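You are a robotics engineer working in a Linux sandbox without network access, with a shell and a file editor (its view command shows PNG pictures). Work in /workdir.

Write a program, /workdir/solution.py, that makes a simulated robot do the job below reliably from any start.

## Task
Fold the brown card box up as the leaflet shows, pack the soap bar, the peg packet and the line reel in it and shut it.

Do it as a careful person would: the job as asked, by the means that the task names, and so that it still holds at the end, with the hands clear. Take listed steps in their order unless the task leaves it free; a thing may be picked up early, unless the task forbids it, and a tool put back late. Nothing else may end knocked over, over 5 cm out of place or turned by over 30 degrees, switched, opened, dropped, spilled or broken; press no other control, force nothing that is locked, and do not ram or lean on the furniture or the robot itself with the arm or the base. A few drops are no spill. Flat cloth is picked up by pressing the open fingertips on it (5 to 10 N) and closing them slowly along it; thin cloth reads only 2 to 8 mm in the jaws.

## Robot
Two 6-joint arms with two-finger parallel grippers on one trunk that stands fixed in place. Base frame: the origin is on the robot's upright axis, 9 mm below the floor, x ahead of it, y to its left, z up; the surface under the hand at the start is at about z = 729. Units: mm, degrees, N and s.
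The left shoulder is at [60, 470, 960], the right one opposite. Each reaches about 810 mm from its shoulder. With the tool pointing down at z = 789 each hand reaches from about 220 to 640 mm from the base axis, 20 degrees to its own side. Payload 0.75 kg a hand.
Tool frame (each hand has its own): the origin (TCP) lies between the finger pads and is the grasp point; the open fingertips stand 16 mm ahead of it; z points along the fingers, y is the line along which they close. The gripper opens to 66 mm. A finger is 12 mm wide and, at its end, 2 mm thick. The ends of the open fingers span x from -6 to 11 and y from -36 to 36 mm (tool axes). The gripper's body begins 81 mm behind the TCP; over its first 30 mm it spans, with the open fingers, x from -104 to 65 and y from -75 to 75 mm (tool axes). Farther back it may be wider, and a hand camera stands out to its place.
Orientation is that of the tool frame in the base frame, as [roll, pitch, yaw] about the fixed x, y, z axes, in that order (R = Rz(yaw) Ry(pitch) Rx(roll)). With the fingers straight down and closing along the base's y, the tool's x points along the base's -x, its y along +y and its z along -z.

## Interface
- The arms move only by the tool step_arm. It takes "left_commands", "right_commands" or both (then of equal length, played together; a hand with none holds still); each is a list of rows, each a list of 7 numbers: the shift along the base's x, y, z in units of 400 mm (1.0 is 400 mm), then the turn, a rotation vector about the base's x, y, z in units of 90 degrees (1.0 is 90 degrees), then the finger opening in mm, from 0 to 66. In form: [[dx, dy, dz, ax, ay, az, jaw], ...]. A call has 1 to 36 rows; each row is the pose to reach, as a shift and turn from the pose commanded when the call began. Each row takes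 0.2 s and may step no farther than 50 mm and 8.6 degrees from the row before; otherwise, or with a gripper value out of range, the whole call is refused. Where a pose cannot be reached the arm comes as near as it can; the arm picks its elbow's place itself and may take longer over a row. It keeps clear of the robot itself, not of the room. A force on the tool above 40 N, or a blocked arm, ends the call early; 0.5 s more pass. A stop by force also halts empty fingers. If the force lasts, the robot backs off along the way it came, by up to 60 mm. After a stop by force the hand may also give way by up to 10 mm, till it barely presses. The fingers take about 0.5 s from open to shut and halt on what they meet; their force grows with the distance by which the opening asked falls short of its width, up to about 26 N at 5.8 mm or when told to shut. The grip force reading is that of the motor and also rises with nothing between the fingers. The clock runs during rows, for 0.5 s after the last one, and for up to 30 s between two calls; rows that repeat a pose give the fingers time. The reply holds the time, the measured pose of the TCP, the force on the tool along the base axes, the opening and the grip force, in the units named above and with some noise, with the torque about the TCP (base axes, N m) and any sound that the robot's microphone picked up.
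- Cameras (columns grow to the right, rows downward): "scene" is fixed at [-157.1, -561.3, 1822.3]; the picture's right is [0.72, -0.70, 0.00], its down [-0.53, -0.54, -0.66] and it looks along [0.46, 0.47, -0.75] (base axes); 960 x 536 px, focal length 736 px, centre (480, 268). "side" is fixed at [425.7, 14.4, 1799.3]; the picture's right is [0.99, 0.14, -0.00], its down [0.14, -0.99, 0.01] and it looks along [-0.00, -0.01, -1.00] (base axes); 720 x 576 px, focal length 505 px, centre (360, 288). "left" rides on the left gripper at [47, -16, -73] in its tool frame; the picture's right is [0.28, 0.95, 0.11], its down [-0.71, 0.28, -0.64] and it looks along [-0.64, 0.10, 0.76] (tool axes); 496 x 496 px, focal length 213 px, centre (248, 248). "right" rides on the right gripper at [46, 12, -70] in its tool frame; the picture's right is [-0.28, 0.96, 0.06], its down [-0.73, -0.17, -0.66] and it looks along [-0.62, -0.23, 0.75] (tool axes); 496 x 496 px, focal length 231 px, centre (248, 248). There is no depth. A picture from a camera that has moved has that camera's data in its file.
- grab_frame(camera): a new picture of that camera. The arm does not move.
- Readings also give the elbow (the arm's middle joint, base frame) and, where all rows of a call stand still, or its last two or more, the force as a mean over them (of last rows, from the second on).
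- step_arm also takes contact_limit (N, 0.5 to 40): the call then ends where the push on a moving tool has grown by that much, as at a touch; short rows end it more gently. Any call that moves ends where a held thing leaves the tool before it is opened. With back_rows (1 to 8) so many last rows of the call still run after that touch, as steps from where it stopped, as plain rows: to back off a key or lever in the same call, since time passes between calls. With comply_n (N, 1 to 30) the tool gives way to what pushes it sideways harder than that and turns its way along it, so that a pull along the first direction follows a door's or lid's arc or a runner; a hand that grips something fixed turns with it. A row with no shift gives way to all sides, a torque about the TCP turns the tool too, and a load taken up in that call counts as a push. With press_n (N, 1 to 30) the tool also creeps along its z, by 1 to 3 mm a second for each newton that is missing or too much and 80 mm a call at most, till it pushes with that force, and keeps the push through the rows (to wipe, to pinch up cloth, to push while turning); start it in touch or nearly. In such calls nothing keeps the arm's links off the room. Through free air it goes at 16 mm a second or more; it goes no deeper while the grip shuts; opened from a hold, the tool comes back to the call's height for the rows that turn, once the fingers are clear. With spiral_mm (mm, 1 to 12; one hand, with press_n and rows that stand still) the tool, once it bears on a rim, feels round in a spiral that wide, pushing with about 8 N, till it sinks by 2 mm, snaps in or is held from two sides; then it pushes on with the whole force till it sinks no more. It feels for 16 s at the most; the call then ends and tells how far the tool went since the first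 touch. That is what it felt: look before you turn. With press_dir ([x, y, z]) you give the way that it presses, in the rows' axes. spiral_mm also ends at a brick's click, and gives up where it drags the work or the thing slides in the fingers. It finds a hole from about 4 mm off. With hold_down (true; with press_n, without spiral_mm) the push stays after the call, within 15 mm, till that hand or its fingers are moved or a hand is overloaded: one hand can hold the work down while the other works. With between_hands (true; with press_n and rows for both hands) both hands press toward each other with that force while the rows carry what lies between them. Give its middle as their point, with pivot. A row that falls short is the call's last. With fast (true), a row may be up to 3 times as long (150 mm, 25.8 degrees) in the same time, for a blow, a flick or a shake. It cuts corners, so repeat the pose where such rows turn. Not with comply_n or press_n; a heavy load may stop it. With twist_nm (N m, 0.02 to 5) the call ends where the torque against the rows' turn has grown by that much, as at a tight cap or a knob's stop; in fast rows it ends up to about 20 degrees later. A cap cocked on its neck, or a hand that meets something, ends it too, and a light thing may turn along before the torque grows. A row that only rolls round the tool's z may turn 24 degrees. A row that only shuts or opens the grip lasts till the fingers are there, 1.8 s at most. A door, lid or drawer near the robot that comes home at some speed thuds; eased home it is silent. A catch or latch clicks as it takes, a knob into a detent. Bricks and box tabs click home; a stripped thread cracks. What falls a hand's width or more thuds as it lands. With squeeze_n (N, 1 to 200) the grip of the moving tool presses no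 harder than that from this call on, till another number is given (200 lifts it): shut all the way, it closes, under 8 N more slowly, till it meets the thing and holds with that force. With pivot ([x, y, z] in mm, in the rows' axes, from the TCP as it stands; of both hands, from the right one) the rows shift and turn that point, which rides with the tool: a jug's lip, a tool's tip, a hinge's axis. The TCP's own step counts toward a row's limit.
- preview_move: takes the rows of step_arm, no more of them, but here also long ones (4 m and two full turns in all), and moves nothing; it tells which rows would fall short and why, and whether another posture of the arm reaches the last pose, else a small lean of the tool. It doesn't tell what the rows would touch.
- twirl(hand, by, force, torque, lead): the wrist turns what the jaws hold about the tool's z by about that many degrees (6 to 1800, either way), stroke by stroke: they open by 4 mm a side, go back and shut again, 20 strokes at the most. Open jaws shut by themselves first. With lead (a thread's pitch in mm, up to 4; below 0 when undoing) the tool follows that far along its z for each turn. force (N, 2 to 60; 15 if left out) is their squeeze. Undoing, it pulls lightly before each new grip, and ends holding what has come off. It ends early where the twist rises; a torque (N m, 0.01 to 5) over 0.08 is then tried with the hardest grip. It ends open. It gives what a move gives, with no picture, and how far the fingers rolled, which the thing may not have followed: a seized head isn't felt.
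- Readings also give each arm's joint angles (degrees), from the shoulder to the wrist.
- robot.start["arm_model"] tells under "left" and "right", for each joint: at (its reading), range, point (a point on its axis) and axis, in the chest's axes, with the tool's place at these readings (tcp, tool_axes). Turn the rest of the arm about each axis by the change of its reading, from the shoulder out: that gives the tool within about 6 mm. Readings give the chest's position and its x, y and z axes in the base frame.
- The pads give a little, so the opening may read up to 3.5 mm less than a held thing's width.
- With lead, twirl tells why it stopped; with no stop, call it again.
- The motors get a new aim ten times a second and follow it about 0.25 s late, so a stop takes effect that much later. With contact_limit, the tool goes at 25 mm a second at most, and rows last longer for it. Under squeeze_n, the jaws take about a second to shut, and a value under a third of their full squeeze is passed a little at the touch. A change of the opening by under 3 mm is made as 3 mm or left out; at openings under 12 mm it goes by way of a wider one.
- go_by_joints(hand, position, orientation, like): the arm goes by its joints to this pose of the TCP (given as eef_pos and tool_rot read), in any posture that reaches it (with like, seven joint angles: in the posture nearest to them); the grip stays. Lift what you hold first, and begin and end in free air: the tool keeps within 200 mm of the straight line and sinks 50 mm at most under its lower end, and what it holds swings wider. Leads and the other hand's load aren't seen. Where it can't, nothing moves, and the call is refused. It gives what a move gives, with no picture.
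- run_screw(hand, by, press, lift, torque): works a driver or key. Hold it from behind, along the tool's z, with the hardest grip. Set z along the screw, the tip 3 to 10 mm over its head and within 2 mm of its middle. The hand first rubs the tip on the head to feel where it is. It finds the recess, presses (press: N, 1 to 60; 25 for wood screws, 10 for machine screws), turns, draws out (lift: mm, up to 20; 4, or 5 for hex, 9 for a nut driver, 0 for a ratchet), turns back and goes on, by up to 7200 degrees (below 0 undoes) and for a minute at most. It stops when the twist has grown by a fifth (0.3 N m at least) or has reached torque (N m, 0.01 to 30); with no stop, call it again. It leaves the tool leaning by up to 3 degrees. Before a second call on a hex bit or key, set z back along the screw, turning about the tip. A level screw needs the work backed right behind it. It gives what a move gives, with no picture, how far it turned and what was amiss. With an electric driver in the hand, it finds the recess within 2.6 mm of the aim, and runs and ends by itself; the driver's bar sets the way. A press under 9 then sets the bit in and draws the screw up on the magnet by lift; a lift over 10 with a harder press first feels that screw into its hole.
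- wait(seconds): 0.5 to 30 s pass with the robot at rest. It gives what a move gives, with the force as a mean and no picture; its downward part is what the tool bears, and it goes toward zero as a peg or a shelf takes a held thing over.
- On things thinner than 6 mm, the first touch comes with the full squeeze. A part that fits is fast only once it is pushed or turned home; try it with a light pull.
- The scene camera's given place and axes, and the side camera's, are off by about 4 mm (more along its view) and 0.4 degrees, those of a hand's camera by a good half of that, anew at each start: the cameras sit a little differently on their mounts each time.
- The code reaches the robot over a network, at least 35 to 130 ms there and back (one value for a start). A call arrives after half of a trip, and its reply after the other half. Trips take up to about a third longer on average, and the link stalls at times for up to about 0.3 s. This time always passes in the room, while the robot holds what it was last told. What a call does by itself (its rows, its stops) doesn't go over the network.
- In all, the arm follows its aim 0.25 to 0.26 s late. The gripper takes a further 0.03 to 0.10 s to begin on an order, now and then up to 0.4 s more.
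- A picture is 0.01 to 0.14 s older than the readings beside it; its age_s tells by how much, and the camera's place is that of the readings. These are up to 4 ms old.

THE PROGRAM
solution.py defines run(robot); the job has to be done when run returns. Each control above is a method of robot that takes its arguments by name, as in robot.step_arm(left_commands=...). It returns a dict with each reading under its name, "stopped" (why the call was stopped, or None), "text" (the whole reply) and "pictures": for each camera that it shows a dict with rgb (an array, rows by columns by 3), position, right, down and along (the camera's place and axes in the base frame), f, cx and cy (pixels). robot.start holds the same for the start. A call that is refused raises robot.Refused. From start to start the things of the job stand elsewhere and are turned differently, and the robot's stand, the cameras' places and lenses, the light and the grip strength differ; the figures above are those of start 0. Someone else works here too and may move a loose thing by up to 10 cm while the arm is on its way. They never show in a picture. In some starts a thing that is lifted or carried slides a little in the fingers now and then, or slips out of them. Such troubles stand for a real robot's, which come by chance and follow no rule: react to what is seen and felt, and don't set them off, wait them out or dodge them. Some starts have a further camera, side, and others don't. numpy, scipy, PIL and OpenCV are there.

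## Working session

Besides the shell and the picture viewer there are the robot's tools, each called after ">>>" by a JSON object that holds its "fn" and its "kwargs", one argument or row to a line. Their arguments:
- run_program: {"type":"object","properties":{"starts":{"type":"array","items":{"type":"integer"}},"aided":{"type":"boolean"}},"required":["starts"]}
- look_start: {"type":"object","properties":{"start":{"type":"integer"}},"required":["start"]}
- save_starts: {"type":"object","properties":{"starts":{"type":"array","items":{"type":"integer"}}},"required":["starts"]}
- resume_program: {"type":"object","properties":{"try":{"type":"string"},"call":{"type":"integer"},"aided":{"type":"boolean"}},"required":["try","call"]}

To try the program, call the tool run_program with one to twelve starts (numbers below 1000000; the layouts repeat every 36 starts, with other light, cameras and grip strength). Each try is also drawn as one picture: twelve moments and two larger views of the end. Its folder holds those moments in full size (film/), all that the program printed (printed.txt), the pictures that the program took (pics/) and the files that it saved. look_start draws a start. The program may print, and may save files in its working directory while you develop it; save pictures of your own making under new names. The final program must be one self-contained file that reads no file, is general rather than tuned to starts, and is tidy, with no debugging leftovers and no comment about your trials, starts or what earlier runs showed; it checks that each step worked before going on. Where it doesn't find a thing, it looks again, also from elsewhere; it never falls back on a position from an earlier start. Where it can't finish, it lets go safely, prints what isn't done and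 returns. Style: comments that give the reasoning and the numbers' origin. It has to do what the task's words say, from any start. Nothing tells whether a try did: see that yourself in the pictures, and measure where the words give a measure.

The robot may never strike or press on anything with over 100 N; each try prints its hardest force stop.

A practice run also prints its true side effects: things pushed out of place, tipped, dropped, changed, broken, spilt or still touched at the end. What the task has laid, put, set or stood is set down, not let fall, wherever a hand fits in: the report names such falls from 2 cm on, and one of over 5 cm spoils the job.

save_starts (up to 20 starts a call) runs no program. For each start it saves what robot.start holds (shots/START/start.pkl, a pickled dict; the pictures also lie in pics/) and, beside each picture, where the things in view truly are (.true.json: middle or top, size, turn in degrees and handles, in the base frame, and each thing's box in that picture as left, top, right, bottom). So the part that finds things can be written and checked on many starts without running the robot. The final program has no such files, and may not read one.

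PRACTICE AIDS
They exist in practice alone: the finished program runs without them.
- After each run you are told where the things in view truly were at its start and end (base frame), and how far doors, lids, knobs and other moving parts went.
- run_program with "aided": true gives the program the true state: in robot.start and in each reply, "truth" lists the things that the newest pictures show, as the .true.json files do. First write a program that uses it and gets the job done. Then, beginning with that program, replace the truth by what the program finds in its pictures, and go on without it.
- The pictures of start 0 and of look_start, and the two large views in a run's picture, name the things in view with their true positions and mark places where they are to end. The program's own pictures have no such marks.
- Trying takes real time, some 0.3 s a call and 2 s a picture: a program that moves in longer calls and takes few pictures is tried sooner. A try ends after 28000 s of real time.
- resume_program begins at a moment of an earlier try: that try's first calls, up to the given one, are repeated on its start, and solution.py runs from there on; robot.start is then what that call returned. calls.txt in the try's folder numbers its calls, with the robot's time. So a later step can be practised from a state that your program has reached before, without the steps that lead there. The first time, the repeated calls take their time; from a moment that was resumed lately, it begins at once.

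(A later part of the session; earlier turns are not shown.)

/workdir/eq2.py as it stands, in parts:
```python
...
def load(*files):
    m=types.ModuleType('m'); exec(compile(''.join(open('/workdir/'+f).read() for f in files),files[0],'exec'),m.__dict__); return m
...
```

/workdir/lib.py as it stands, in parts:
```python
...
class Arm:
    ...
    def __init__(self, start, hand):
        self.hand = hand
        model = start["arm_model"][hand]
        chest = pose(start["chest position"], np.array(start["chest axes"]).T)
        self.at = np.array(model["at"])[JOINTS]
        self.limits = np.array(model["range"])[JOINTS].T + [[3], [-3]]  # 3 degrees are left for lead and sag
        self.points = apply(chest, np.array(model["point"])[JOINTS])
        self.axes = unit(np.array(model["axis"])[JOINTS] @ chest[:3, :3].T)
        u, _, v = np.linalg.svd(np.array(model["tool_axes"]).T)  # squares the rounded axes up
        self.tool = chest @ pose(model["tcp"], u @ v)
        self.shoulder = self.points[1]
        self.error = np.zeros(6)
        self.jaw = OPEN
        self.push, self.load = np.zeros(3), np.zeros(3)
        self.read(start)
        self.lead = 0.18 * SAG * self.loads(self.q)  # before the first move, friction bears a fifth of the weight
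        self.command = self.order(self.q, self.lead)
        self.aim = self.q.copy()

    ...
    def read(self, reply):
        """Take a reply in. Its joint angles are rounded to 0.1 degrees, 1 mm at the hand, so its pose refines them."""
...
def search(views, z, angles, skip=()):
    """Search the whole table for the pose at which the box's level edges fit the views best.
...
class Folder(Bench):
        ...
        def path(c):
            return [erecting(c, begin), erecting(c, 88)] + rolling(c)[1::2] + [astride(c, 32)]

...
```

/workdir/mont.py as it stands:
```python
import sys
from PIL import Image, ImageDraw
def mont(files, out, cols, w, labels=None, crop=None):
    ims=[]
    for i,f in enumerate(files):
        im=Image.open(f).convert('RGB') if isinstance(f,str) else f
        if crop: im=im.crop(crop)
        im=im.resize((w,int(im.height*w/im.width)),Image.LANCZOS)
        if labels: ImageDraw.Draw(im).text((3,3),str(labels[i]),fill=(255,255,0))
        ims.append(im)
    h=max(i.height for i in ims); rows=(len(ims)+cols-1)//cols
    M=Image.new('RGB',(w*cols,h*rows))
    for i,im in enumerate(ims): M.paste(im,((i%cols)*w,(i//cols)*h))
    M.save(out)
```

View /workdir/runs/129_start760/film.png

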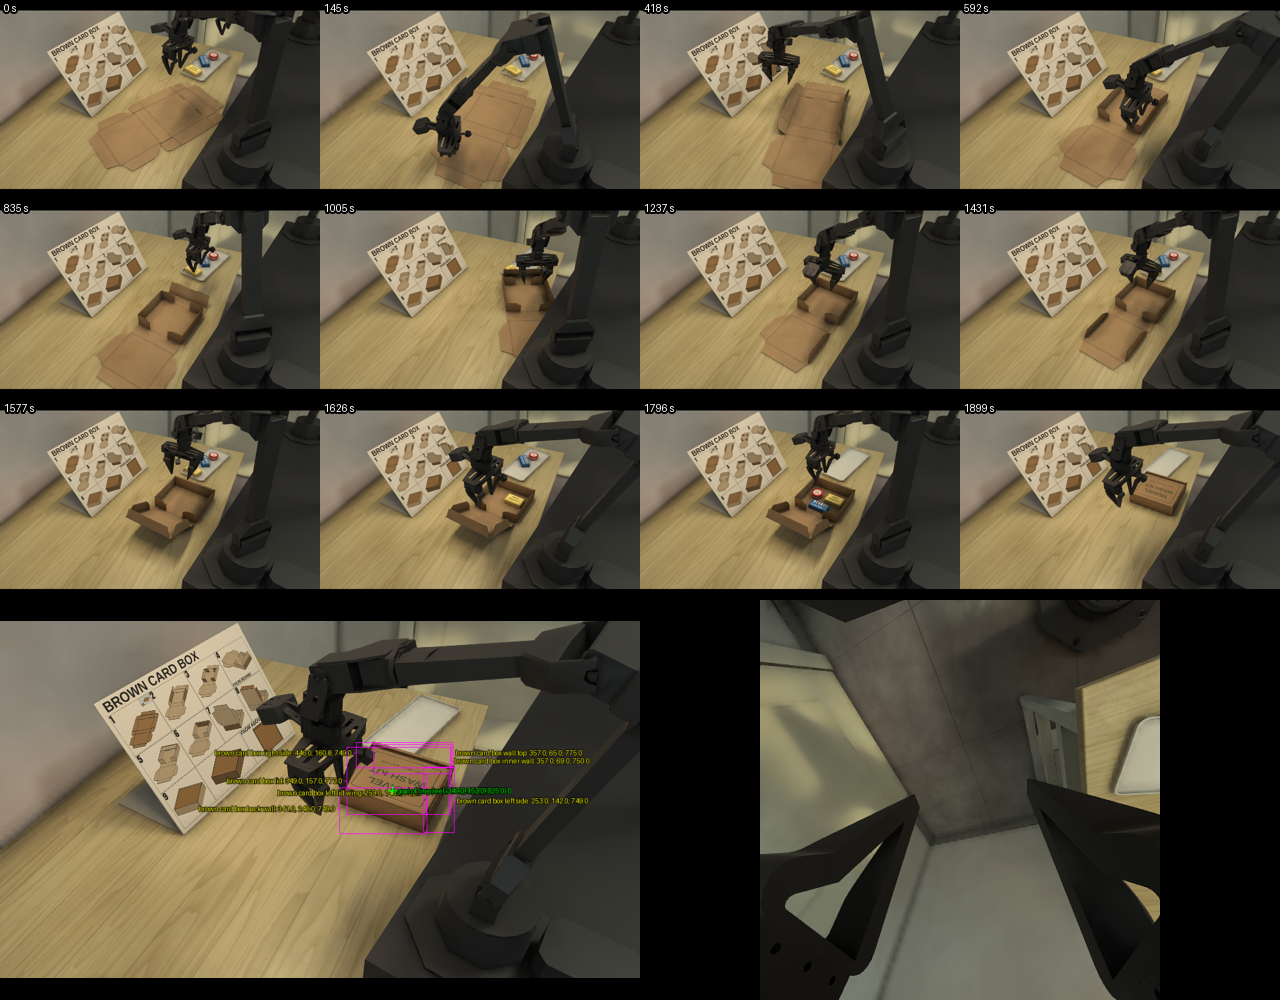

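```bash
cd /workdir && cat > endmont.py <<'EOF'
import glob,sys,os
from mont import mont
from PIL import Image
run=sys.argv[1]; F=[];L=[]
for d in sorted(glob.glob(f'runs/{run}_start*'),key=lambda d:int(d.split('start')[1])):
    n=lambda f:int(os.path.basename(f).split('_')[0])
    side=sorted(glob.glob(d+'/pics/*_side.png'),key=n)
    im=Image.open(side[-1]); w,h=im.size; F.append(im.crop((int(w*.2),int(h*.12),int(w*.75),int(h*.75))))
    im=Image.open(sorted(glob.glob(d+'/film/*.png'))[-1]); w,h=im.size; F.append(im.crop((int(w*.25),int(h*.05),int(w*.78),int(h*.9))))
    L+=[d.split('start')[1]+' before','end']
mont(F,'v/end.png',6,260,L)
EOF
python3 endmont.py 129
```

```text
(no output)
```

View /workdir/v/end.png

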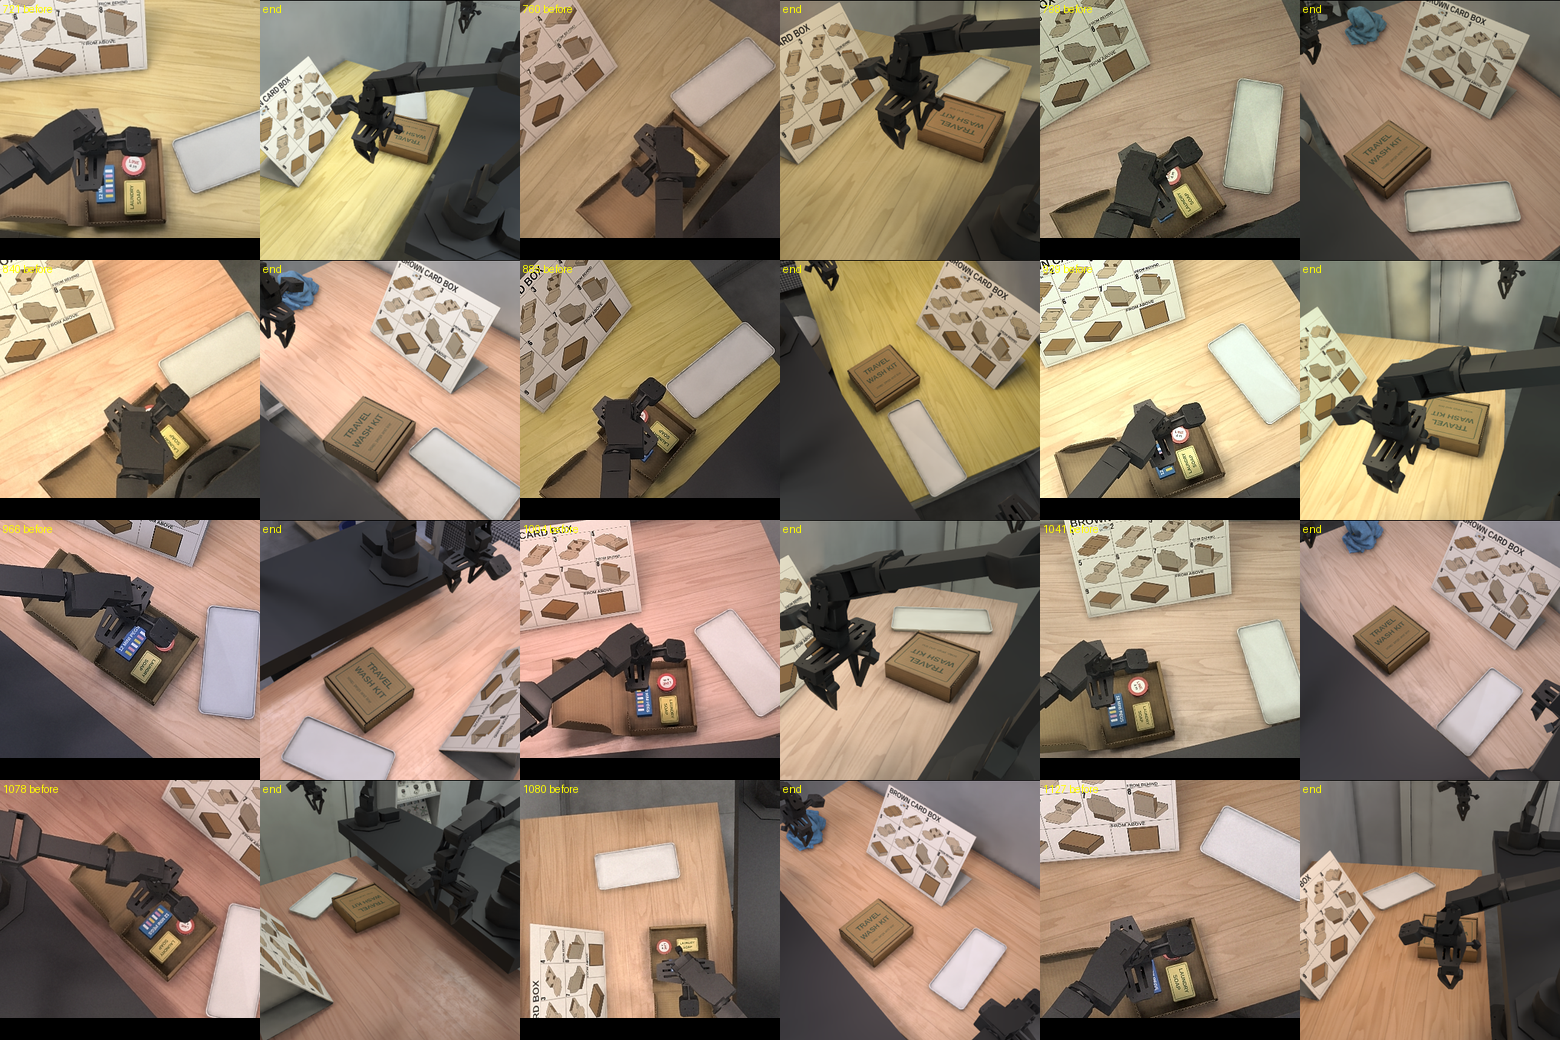

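```bash
cd /workdir && cat > when.py <<'EOF'
# when did a patch round a base-frame point move, in a fixed camera's pictures?  when.py RUNDIR x y z [half px] [cam]
import glob,sys,os,json,cv2,numpy as np
d=sys.argv[1]; p=np.array(sys.argv[2:5],float); H=int(sys.argv[5]); cam=(sys.argv[6:] or ['side'])[0]
n=lambda f:int(os.path.basename(f).split('_')[0])
fs=sorted(glob.glob(f'runs/{d}/pics/*_{cam}.png'),key=n); j=json.load(open(fs[0][:-4]+'.json'))
q=np.array([j['right'],j['down'],j['along']])@(p-j['position']); c=(np.array([j['cx'],j['cy']])+j['f']*q[:2]/q[2]).astype(int)
ims=[cv2.imread(f,0) for f in fs]; T=ims[-1][c[1]-H:c[1]+H,c[0]-H:c[0]+H]; last=None
for f,im in zip(fs,ims):
    r=cv2.matchTemplate(np.pad(im,20,'edge')[c[1]-H:c[1]+H+40,c[0]-H:c[0]+H+40],T,cv2.TM_CCOEFF_NORMED); _,m,_,l=cv2.minMaxLoc(r)
    if m>.6 and l!=last: print(n(f),np.subtract(l,20),round(m,2),end='; '); last=l
print()
EOF
python3 when.py 129_start885 270 -290 735 16; python3 when.py 129_start798 440 -270 722 16; python3 when.py 129_start966 651 417 857 40; python3 - <<'EOF'
import glob,os
from mont import mont
n=lambda f:int(os.path.basename(f).split('_')[0]); F=[];L=[]
for s in (760,840,1080):
    d=f'runs/129_start{s}'; k=n(sorted(glob.glob(d+'/pics/*_side.png'),key=n)[-1])
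    fs=[f for f in sorted(glob.glob(d+'/pics/*_left.png'),key=n) if n(f)<k][-2:]; F+=fs; L+=[s,s]
mont(F,'v/a.png',6,250,L)
EOF
ls runs/129_start885/pics | grep side.png | tr '\n' ' ' | sed 's/_side.png//g'
```

```text
0 [-8  4] 0.94; 613 [-6  6] 0.87; 657 [-7  3] 0.92; 1052 [0 0] 1.0; 
33 [-3 20] 0.63; 609 [0 0] 0.65; 618 [0 5] 0.67; 951 [0 0] 0.97; 
000 004 008 033 066 080 091 102 1052 1064 1072 113 139 157 174 190 200 227 252 271 290 307 324 341 347 355 368 381 394 402 414 420 428 451 468 486 504 519 541 560 578 586 595 604 613 657 665 687 705 721 729 749 772 790 808 824 833 855 876 892 903 914 920 959 998 Traceback (most recent call last):
  File "/workdir/when.py", line 9, in <module>
    r=cv2.matchTemplate(np.pad(im,20,'edge')[c[1]-H:c[1]+H+40,c[0]-H:c[0]+H+40],T,cv2.TM_CCOEFF_NORMED); _,m,_,l=cv2.minMaxLoc(r)
cv2.error: OpenCV(4.12.0) /io/opencv/modules/imgproc/src/templmatch.cpp:587: error: (-215:Assertion failed) corr.rows <= img.rows + templ.rows - 1 && corr.cols <= img.cols + templ.cols - 1 in function 'crossCorr'
```

View /workdir/v/a.png

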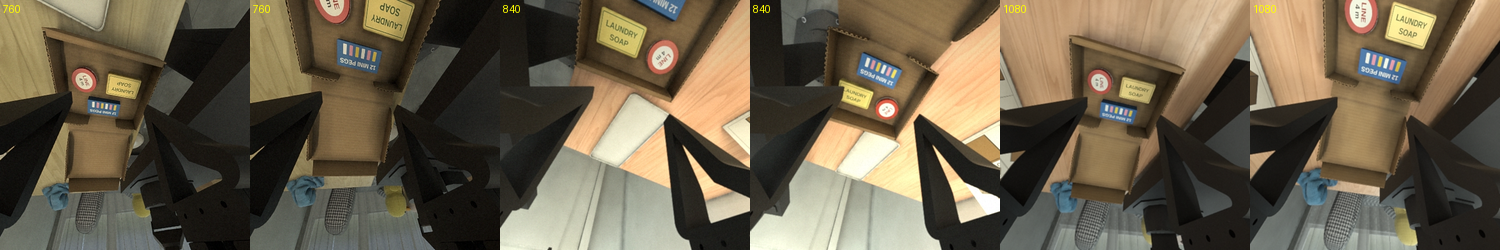

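```bash
cd /workdir && python3 - <<'EOF'
import glob,os,json,cv2,numpy as np
from mont import mont
n=lambda f:int(os.path.basename(f).split('_')[0])
d='runs/129_start885'
fs=[f for f in sorted(glob.glob(d+'/pics/*.png'),key=n) if 995<n(f)<1053 and 'scene' not in f]
mont(fs,'v/a.png',5,300,[os.path.basename(f) for f in fs])
print(len(fs))
EOF
python3 when.py 129_start966 651 417 800 30 scene; python3 when.py 129_start966 610 380 770 20
```

```text
10
0 [-2 -2] 0.91; 702 [-1  0] 0.91; 718 [0 0] 0.99; 
0 [-1  2] 0.97; 703 [-1  0] 0.85; 719 [0 0] 1.0; 
```

View /workdir/v/a.png

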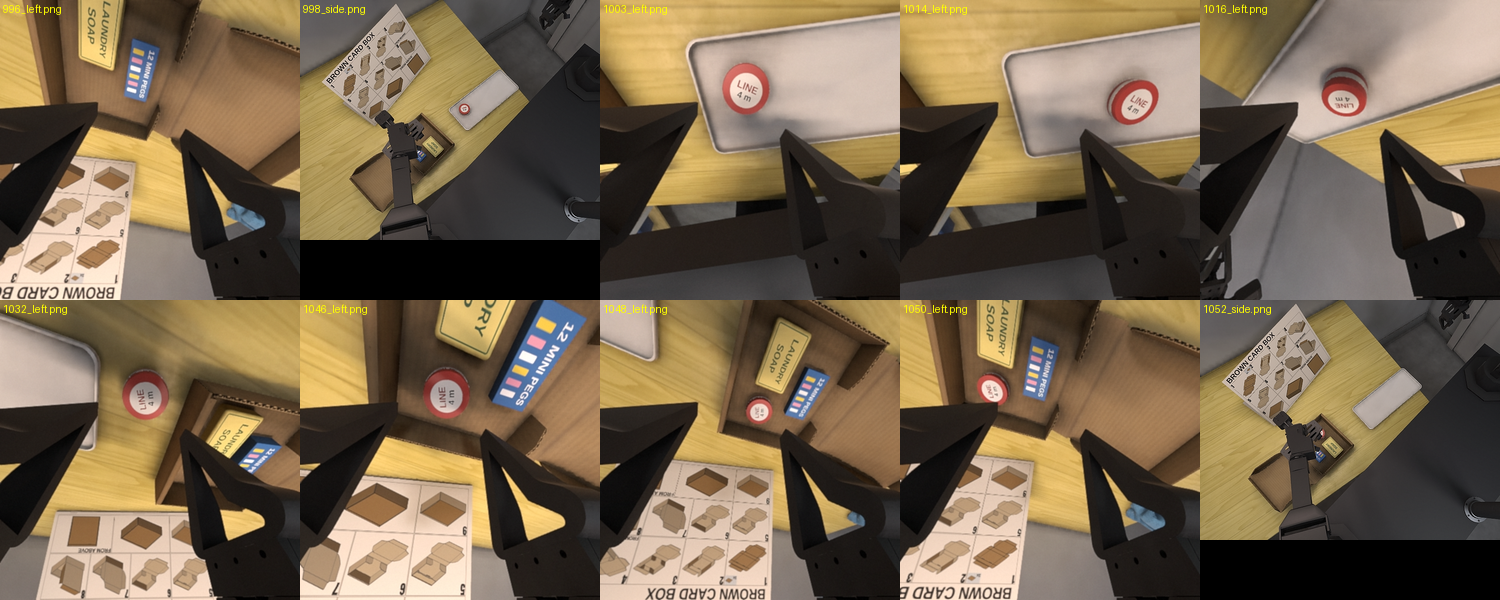

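```bash
cd /workdir && python3 - <<'EOF'
import glob,os,json,cv2,numpy as np
from mont import mont
n=lambda f:int(os.path.basename(f).split('_')[0])
d='runs/129_start966'
fs=[f for f in sorted(glob.glob(d+'/pics/*side.png'),key=n) if 640<n(f)<765]
mont(fs,'v/a.png',4,380,[os.path.basename(f) for f in fs],crop=(40,0,480,400))
print(len(fs))
EOF
grep -v -E "step_arm$|grab_frame$|wait$" runs/129_start966/calls.txt | awk '{printf "%s@%s ",$1,$2}'; echo; head -3 runs/129_start966/calls.txt
```

```text
7
199@338.8 200@339.6 218@370.9 219@371.7 386@708.0 387@708.7 571@1042.7 572@1043.4 585@1063.1 586@1063.9 634@1161.4 635@1162.2 734@1342.8 735@1343.6 817@1505.2 818@1506.0 
1 0.2 s grab_frame
2 0.3 s grab_frame
3 0.3 s grab_frame
```

View /workdir/v/a.png

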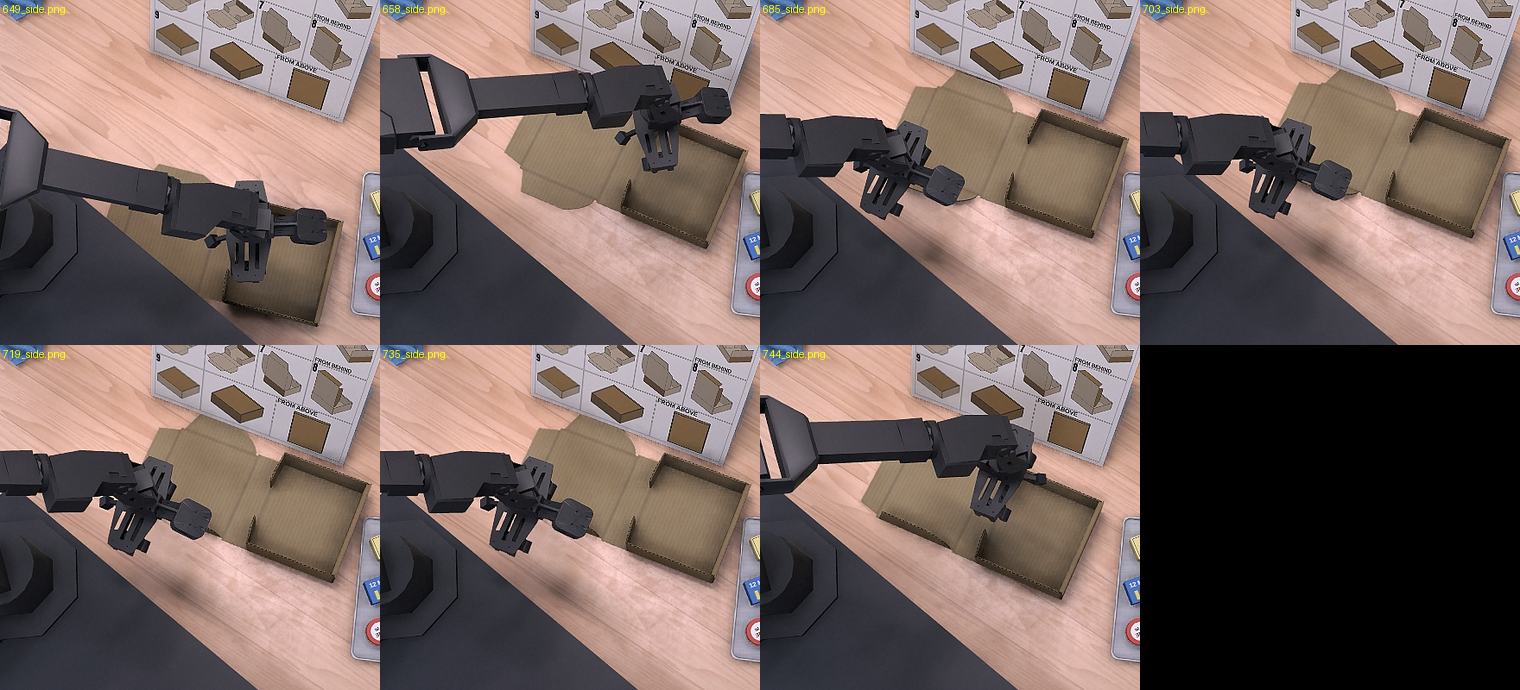

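```bash
cd /workdir && for d in runs/129_start*; do echo -n "${d#*start} end $(tail -1 $d/calls.txt | awk '{print $2}'): "; grep go_by $d/calls.txt | awk 'NR%2{printf "%d ",$2}'; echo; done; for d in runs/128_start* runs/123_start*; do echo -n "${d#*runs/}: "; sed -n '/soap /,$p' $d/log.txt | grep -c MOVE; done | tr '\n' ';'; sed -n '/soap /,$p' runs/128_start46/log.txt | cut -c1-110 | head -30; cat x/s2.py
```

```text
1004 end 1911.3: 324 439 876 922 1027 1033 
1041 end 1901.3: 681 725 878 995 
1078 end 1934.7: 267 446 1042 1047 1052 
1080 end 1933.7: 436 728 1049 
1127 end 2053.2: 213 273 899 1048 1052 1058 1153 1323 1523 
721 end 1924.2: 194 360 402 486 1054 
760 end 1898.9: 248 270 367 376 435 925 1042 1046 1051 1486 
798 end 1835.9: 225 687 885 1007 
840 end 1725.0: 786 935 940 
885 end 2006.1: 941 1089 1092 1098 1515 
929 end 2159.7: 248 518 525 558 826 996 1145 1152 
966 end 1996.4: 338 370 708 1042 1063 1161 1342 1505 
128_start123: 0;128_start160: 0;128_start198: 0;128_start236: 0;128_start274: 0;128_start311: 0;128_start348: 0;128_start385: 0;128_start422: 0;128_start46: 0;128_start460: 0;128_start85: 0;123_start111: 0;123_start149: 0;123_start187: 0;123_start224: 0;123_start261: 0;123_start299: 0;123_start338: 0;123_start36: 0;123_start379: 0;123_start423: 0;123_start463: 0;123_start74: 0;809 t1556 soap scene fit 2.07 [ 314. -146.] 168 | err [ 0.7 -0.3] 1 w-1
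  # carry soap bar 8.1 right [ 0.  0. -1.] [310.   0.]
812 t1563 soap right fit 2.12 [ 312. -145.] 168 | err [-0.6  0.9] 1 w-1
  # carry soap bar 8.1 right [ 0.  0. -1.] [310.   0.]
    F [-3.4 -5.2  3.1] o 47.7 
    F [-0.3 -2.8 -6.4] o 47.7 
    F [ -5.5 -10.7   0.5] o 47.7 
  # carry soap bar 0.0 left [ 0.  0. -1.] [349.6 187.5]
828 t1599 soap left fit 1.74 [312.  -1.] 177 | err [ 0.9 -0.3] 0 w-1
  # carry soap bar 0.0 left [ 0.  0. -1.] [349.6 187.5]
    F [-4.1  8.1  3.3] o 47.7 
    F [ 0.4 -0.3 -6.4] o 47.7 
    F [ 7.  -6.5 -4.9] o 47.7 
  # carry soap bar 0.0 left [ 0.  0. -1.] [349.6 187.5]
842 t1624 soap left fit 1.35 [350. 187.] 3 | err [1.6 0.3] 2 w-1
845 t1634 peg  scene fit 2.41 [ 402. -138.] 117 | err [ 2.4 -0.9] 1 w+1
  # carry peg packet 8.1 right [ 0.  0. -1.] [310.   0.]
848 t1643 peg  right fit 2.27 [ 400. -138.] 117 | err [-0.1 -0.9] 1 w+1
  # carry peg packet 8.1 right [ 0.  0. -1.] [310.   0.]
    F [-2.4 -2.8  2.8] o 0.0 
    F [-2.4 -2.8  2.8] o 0.0 
    F [-2.4 -2.8  2.8] o 0.0 
  # carry peg packet 8.1 right [ 0.  0. -1.] [310.   0.]
859 t1663 peg  right fit 1.56 [ 329. -131.] 105 | err [3.7 0.6] -1 w+1
  # carry peg packet 8.1 right [ 0.  0. -1.] [310.   0.]
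861 t1668 peg  right fit 2.35 [ 324. -131.] 105 | err [-1.3  0.6] -1 w+1
  # carry peg packet 8.1 right [ 0.  0. -1.] [310.   0.]
    F [-4.3 -4.9  2.5] o 40.2 
    F [-1.3 -2.1 -6.2] o 40.2 
    F [ -5.5 -13.7   1.3] o 40.2 
def main(robot):
    J=dev(robot); J.cheat=False
    J.work(6)
```

```bash
cd /workdir && python3 - <<'EOF'
import glob,re
for d in sorted(glob.glob('runs/128_start*')+glob.glob('runs/123_start*')+glob.glob('runs/116_start*')+glob.glob('runs/115_start*')):
    s=open(d+'/log.txt').read()
    if 'soap ' not in s: continue
    s=s[s.index('soap '):]; out=[]; cur=[]; target=None; last=None
    for l in s.split('\n'):
        m=re.match(r'\s+F \[.*\] o ([\d.]+)',l)
        if m: cur.append(float(m[1])); target=last; continue
        m=re.search(r'# carry .*\[([^\[\]]*)\]\s*$',l)
        if m: last=[float(a) for a in m[1].split()]; continue
        m=re.search(r'(soap|peg|line)\s+\w+ fit ([\d.]+) \[([^\]]*)\]',l)
        if m and cur:
            p=[float(a) for a in m[3].split()]; e=((p[0]-target[0])**2+(p[1]-target[1])**2)**.5
            out.append(f"{m[1][0]}:{e:.0f}" if min(cur)>30 else f"{m[1][0]}:{cur}"); cur=[]
    print(d[5:],*out)
EOF
```

```text
115_start11 s:1 s:2 p:6 p:3 l:5 l:3
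115_start13 s:5 s:4 p:1 p:1 l:1 l:1
115_start17 s:1 s:1 p:[44.2, 24.4, 24.4] p:1 p:3 l:1 l:2
115_start21 s:4 s:1 p:0 p:2 l:2
115_start30 s:1 p:0 l:3
115_start31 s:6 s:2 p:1 p:1 l:1 l:2
115_start4 s:4 p:1 p:6 l:1 l:1
115_start6 s:1 p:4 p:3 l:4 l:2
116_start17 s:1 s:2 p:2 p:2 l:1 l:1
116_start21 s:2 s:1 p:1 p:3 l:2
116_start30 s:5 p:4 l:2
116_start35 s:1 s:4 p:1 p:2 l:2 l:2
116_start4 s:4 p:4 p:3 l:1 l:2
116_start6 s:3 p:2 p:1 l:4 l:1
123_start111 s:5 s:5 p:1 p:3 l:1 l:2
123_start149 s:0 s:3 p:3 p:2 l:2 l:[0.0, 0.0, 0.0] l:0
123_start187 s:0 s:1 p:1 p:2 l:1 l:1
123_start224 s:3 s:[0.7, 0.7, 0.7] s:6 p:1 p:0 l:1 l:2
123_start299 s:2 s:5 p:2 p:2 l:1 l:3
123_start338 s:1 s:4 p:1 p:3 l:1
123_start36 s:12 s:0 p:2 p:1 l:0 l:1
123_start379 s:4 s:0 p:0 p:1 l:1 l:1
123_start423 s:0 s:2 p:1 p:2 l:1 l:1
123_start463 s:21 s:4 p:0 p:2 l:3 l:2
123_start74 s:1 s:5 p:1 p:0 l:2 l:4
128_start123 s:1 s:[0.0, 0.0, 0.0] s:1 s:5 p:2 p:2 l:1 l:3
128_start160 s:1 s:[0.0, 0.0, 0.0] s:4 p:4 p:3 l:1 l:2
128_start198 s:4 s:4 p:1 p:2 l:0 l:4
128_start236 s:1 s:5 p:1 p:1 l:1 l:3
128_start274 s:2 p:4 l:3 l:2
128_start311 s:1 s:2 p:0 p:3 l:1 l:2
128_start348 s:1 s:4 p:1 p:[0.0, 0.0, 0.0] p:4 l:1 l:1
128_start385 s:2 s:[0.0, 0.0, 0.0] s:1 p:1 p:1 l:1 l:1
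128_start422 s:1 s:3 p:1 p:3 l:1 l:1
128_start46 s:2 s:1 p:[0.0, 0.0, 0.0] p:1 p:1 l:1 l:2
128_start460 s:4 s:4 p:1 p:2 l:4 l:2
128_start85 s:1 s:5 p:0 p:0 l:0 l:2
```

```bash
cd /workdir && cmp solution.py x/final_129.py && echo "identical to the validated file" && python3 lint.py; python3 -c "import ast;ast.parse(open('/workdir/solution.py').read());print('parses')"; wc -l solution.py; grep -n -i -E "open\(|truth|imwrite|\.save\(|pickle|np\.load|start 0|trial|earlier run" solution.py | head; ls runs | tail -3; ls runs/129 2>/dev/null
```

```text
identical to the validated file
unused [] []
self.? set()
unused local search {'sheet'}
['        r, g, b = cv2.split(np.log(self.rgb.astype(np.float32) + 12))  # the 12 tames the noise in shadows', '    nearest = abs(np.log(widths[:, None] / sigmas + 1e-9)).argmin(1)']
parses
2046 solution.py
129_start885
129_start929
129_start966
```

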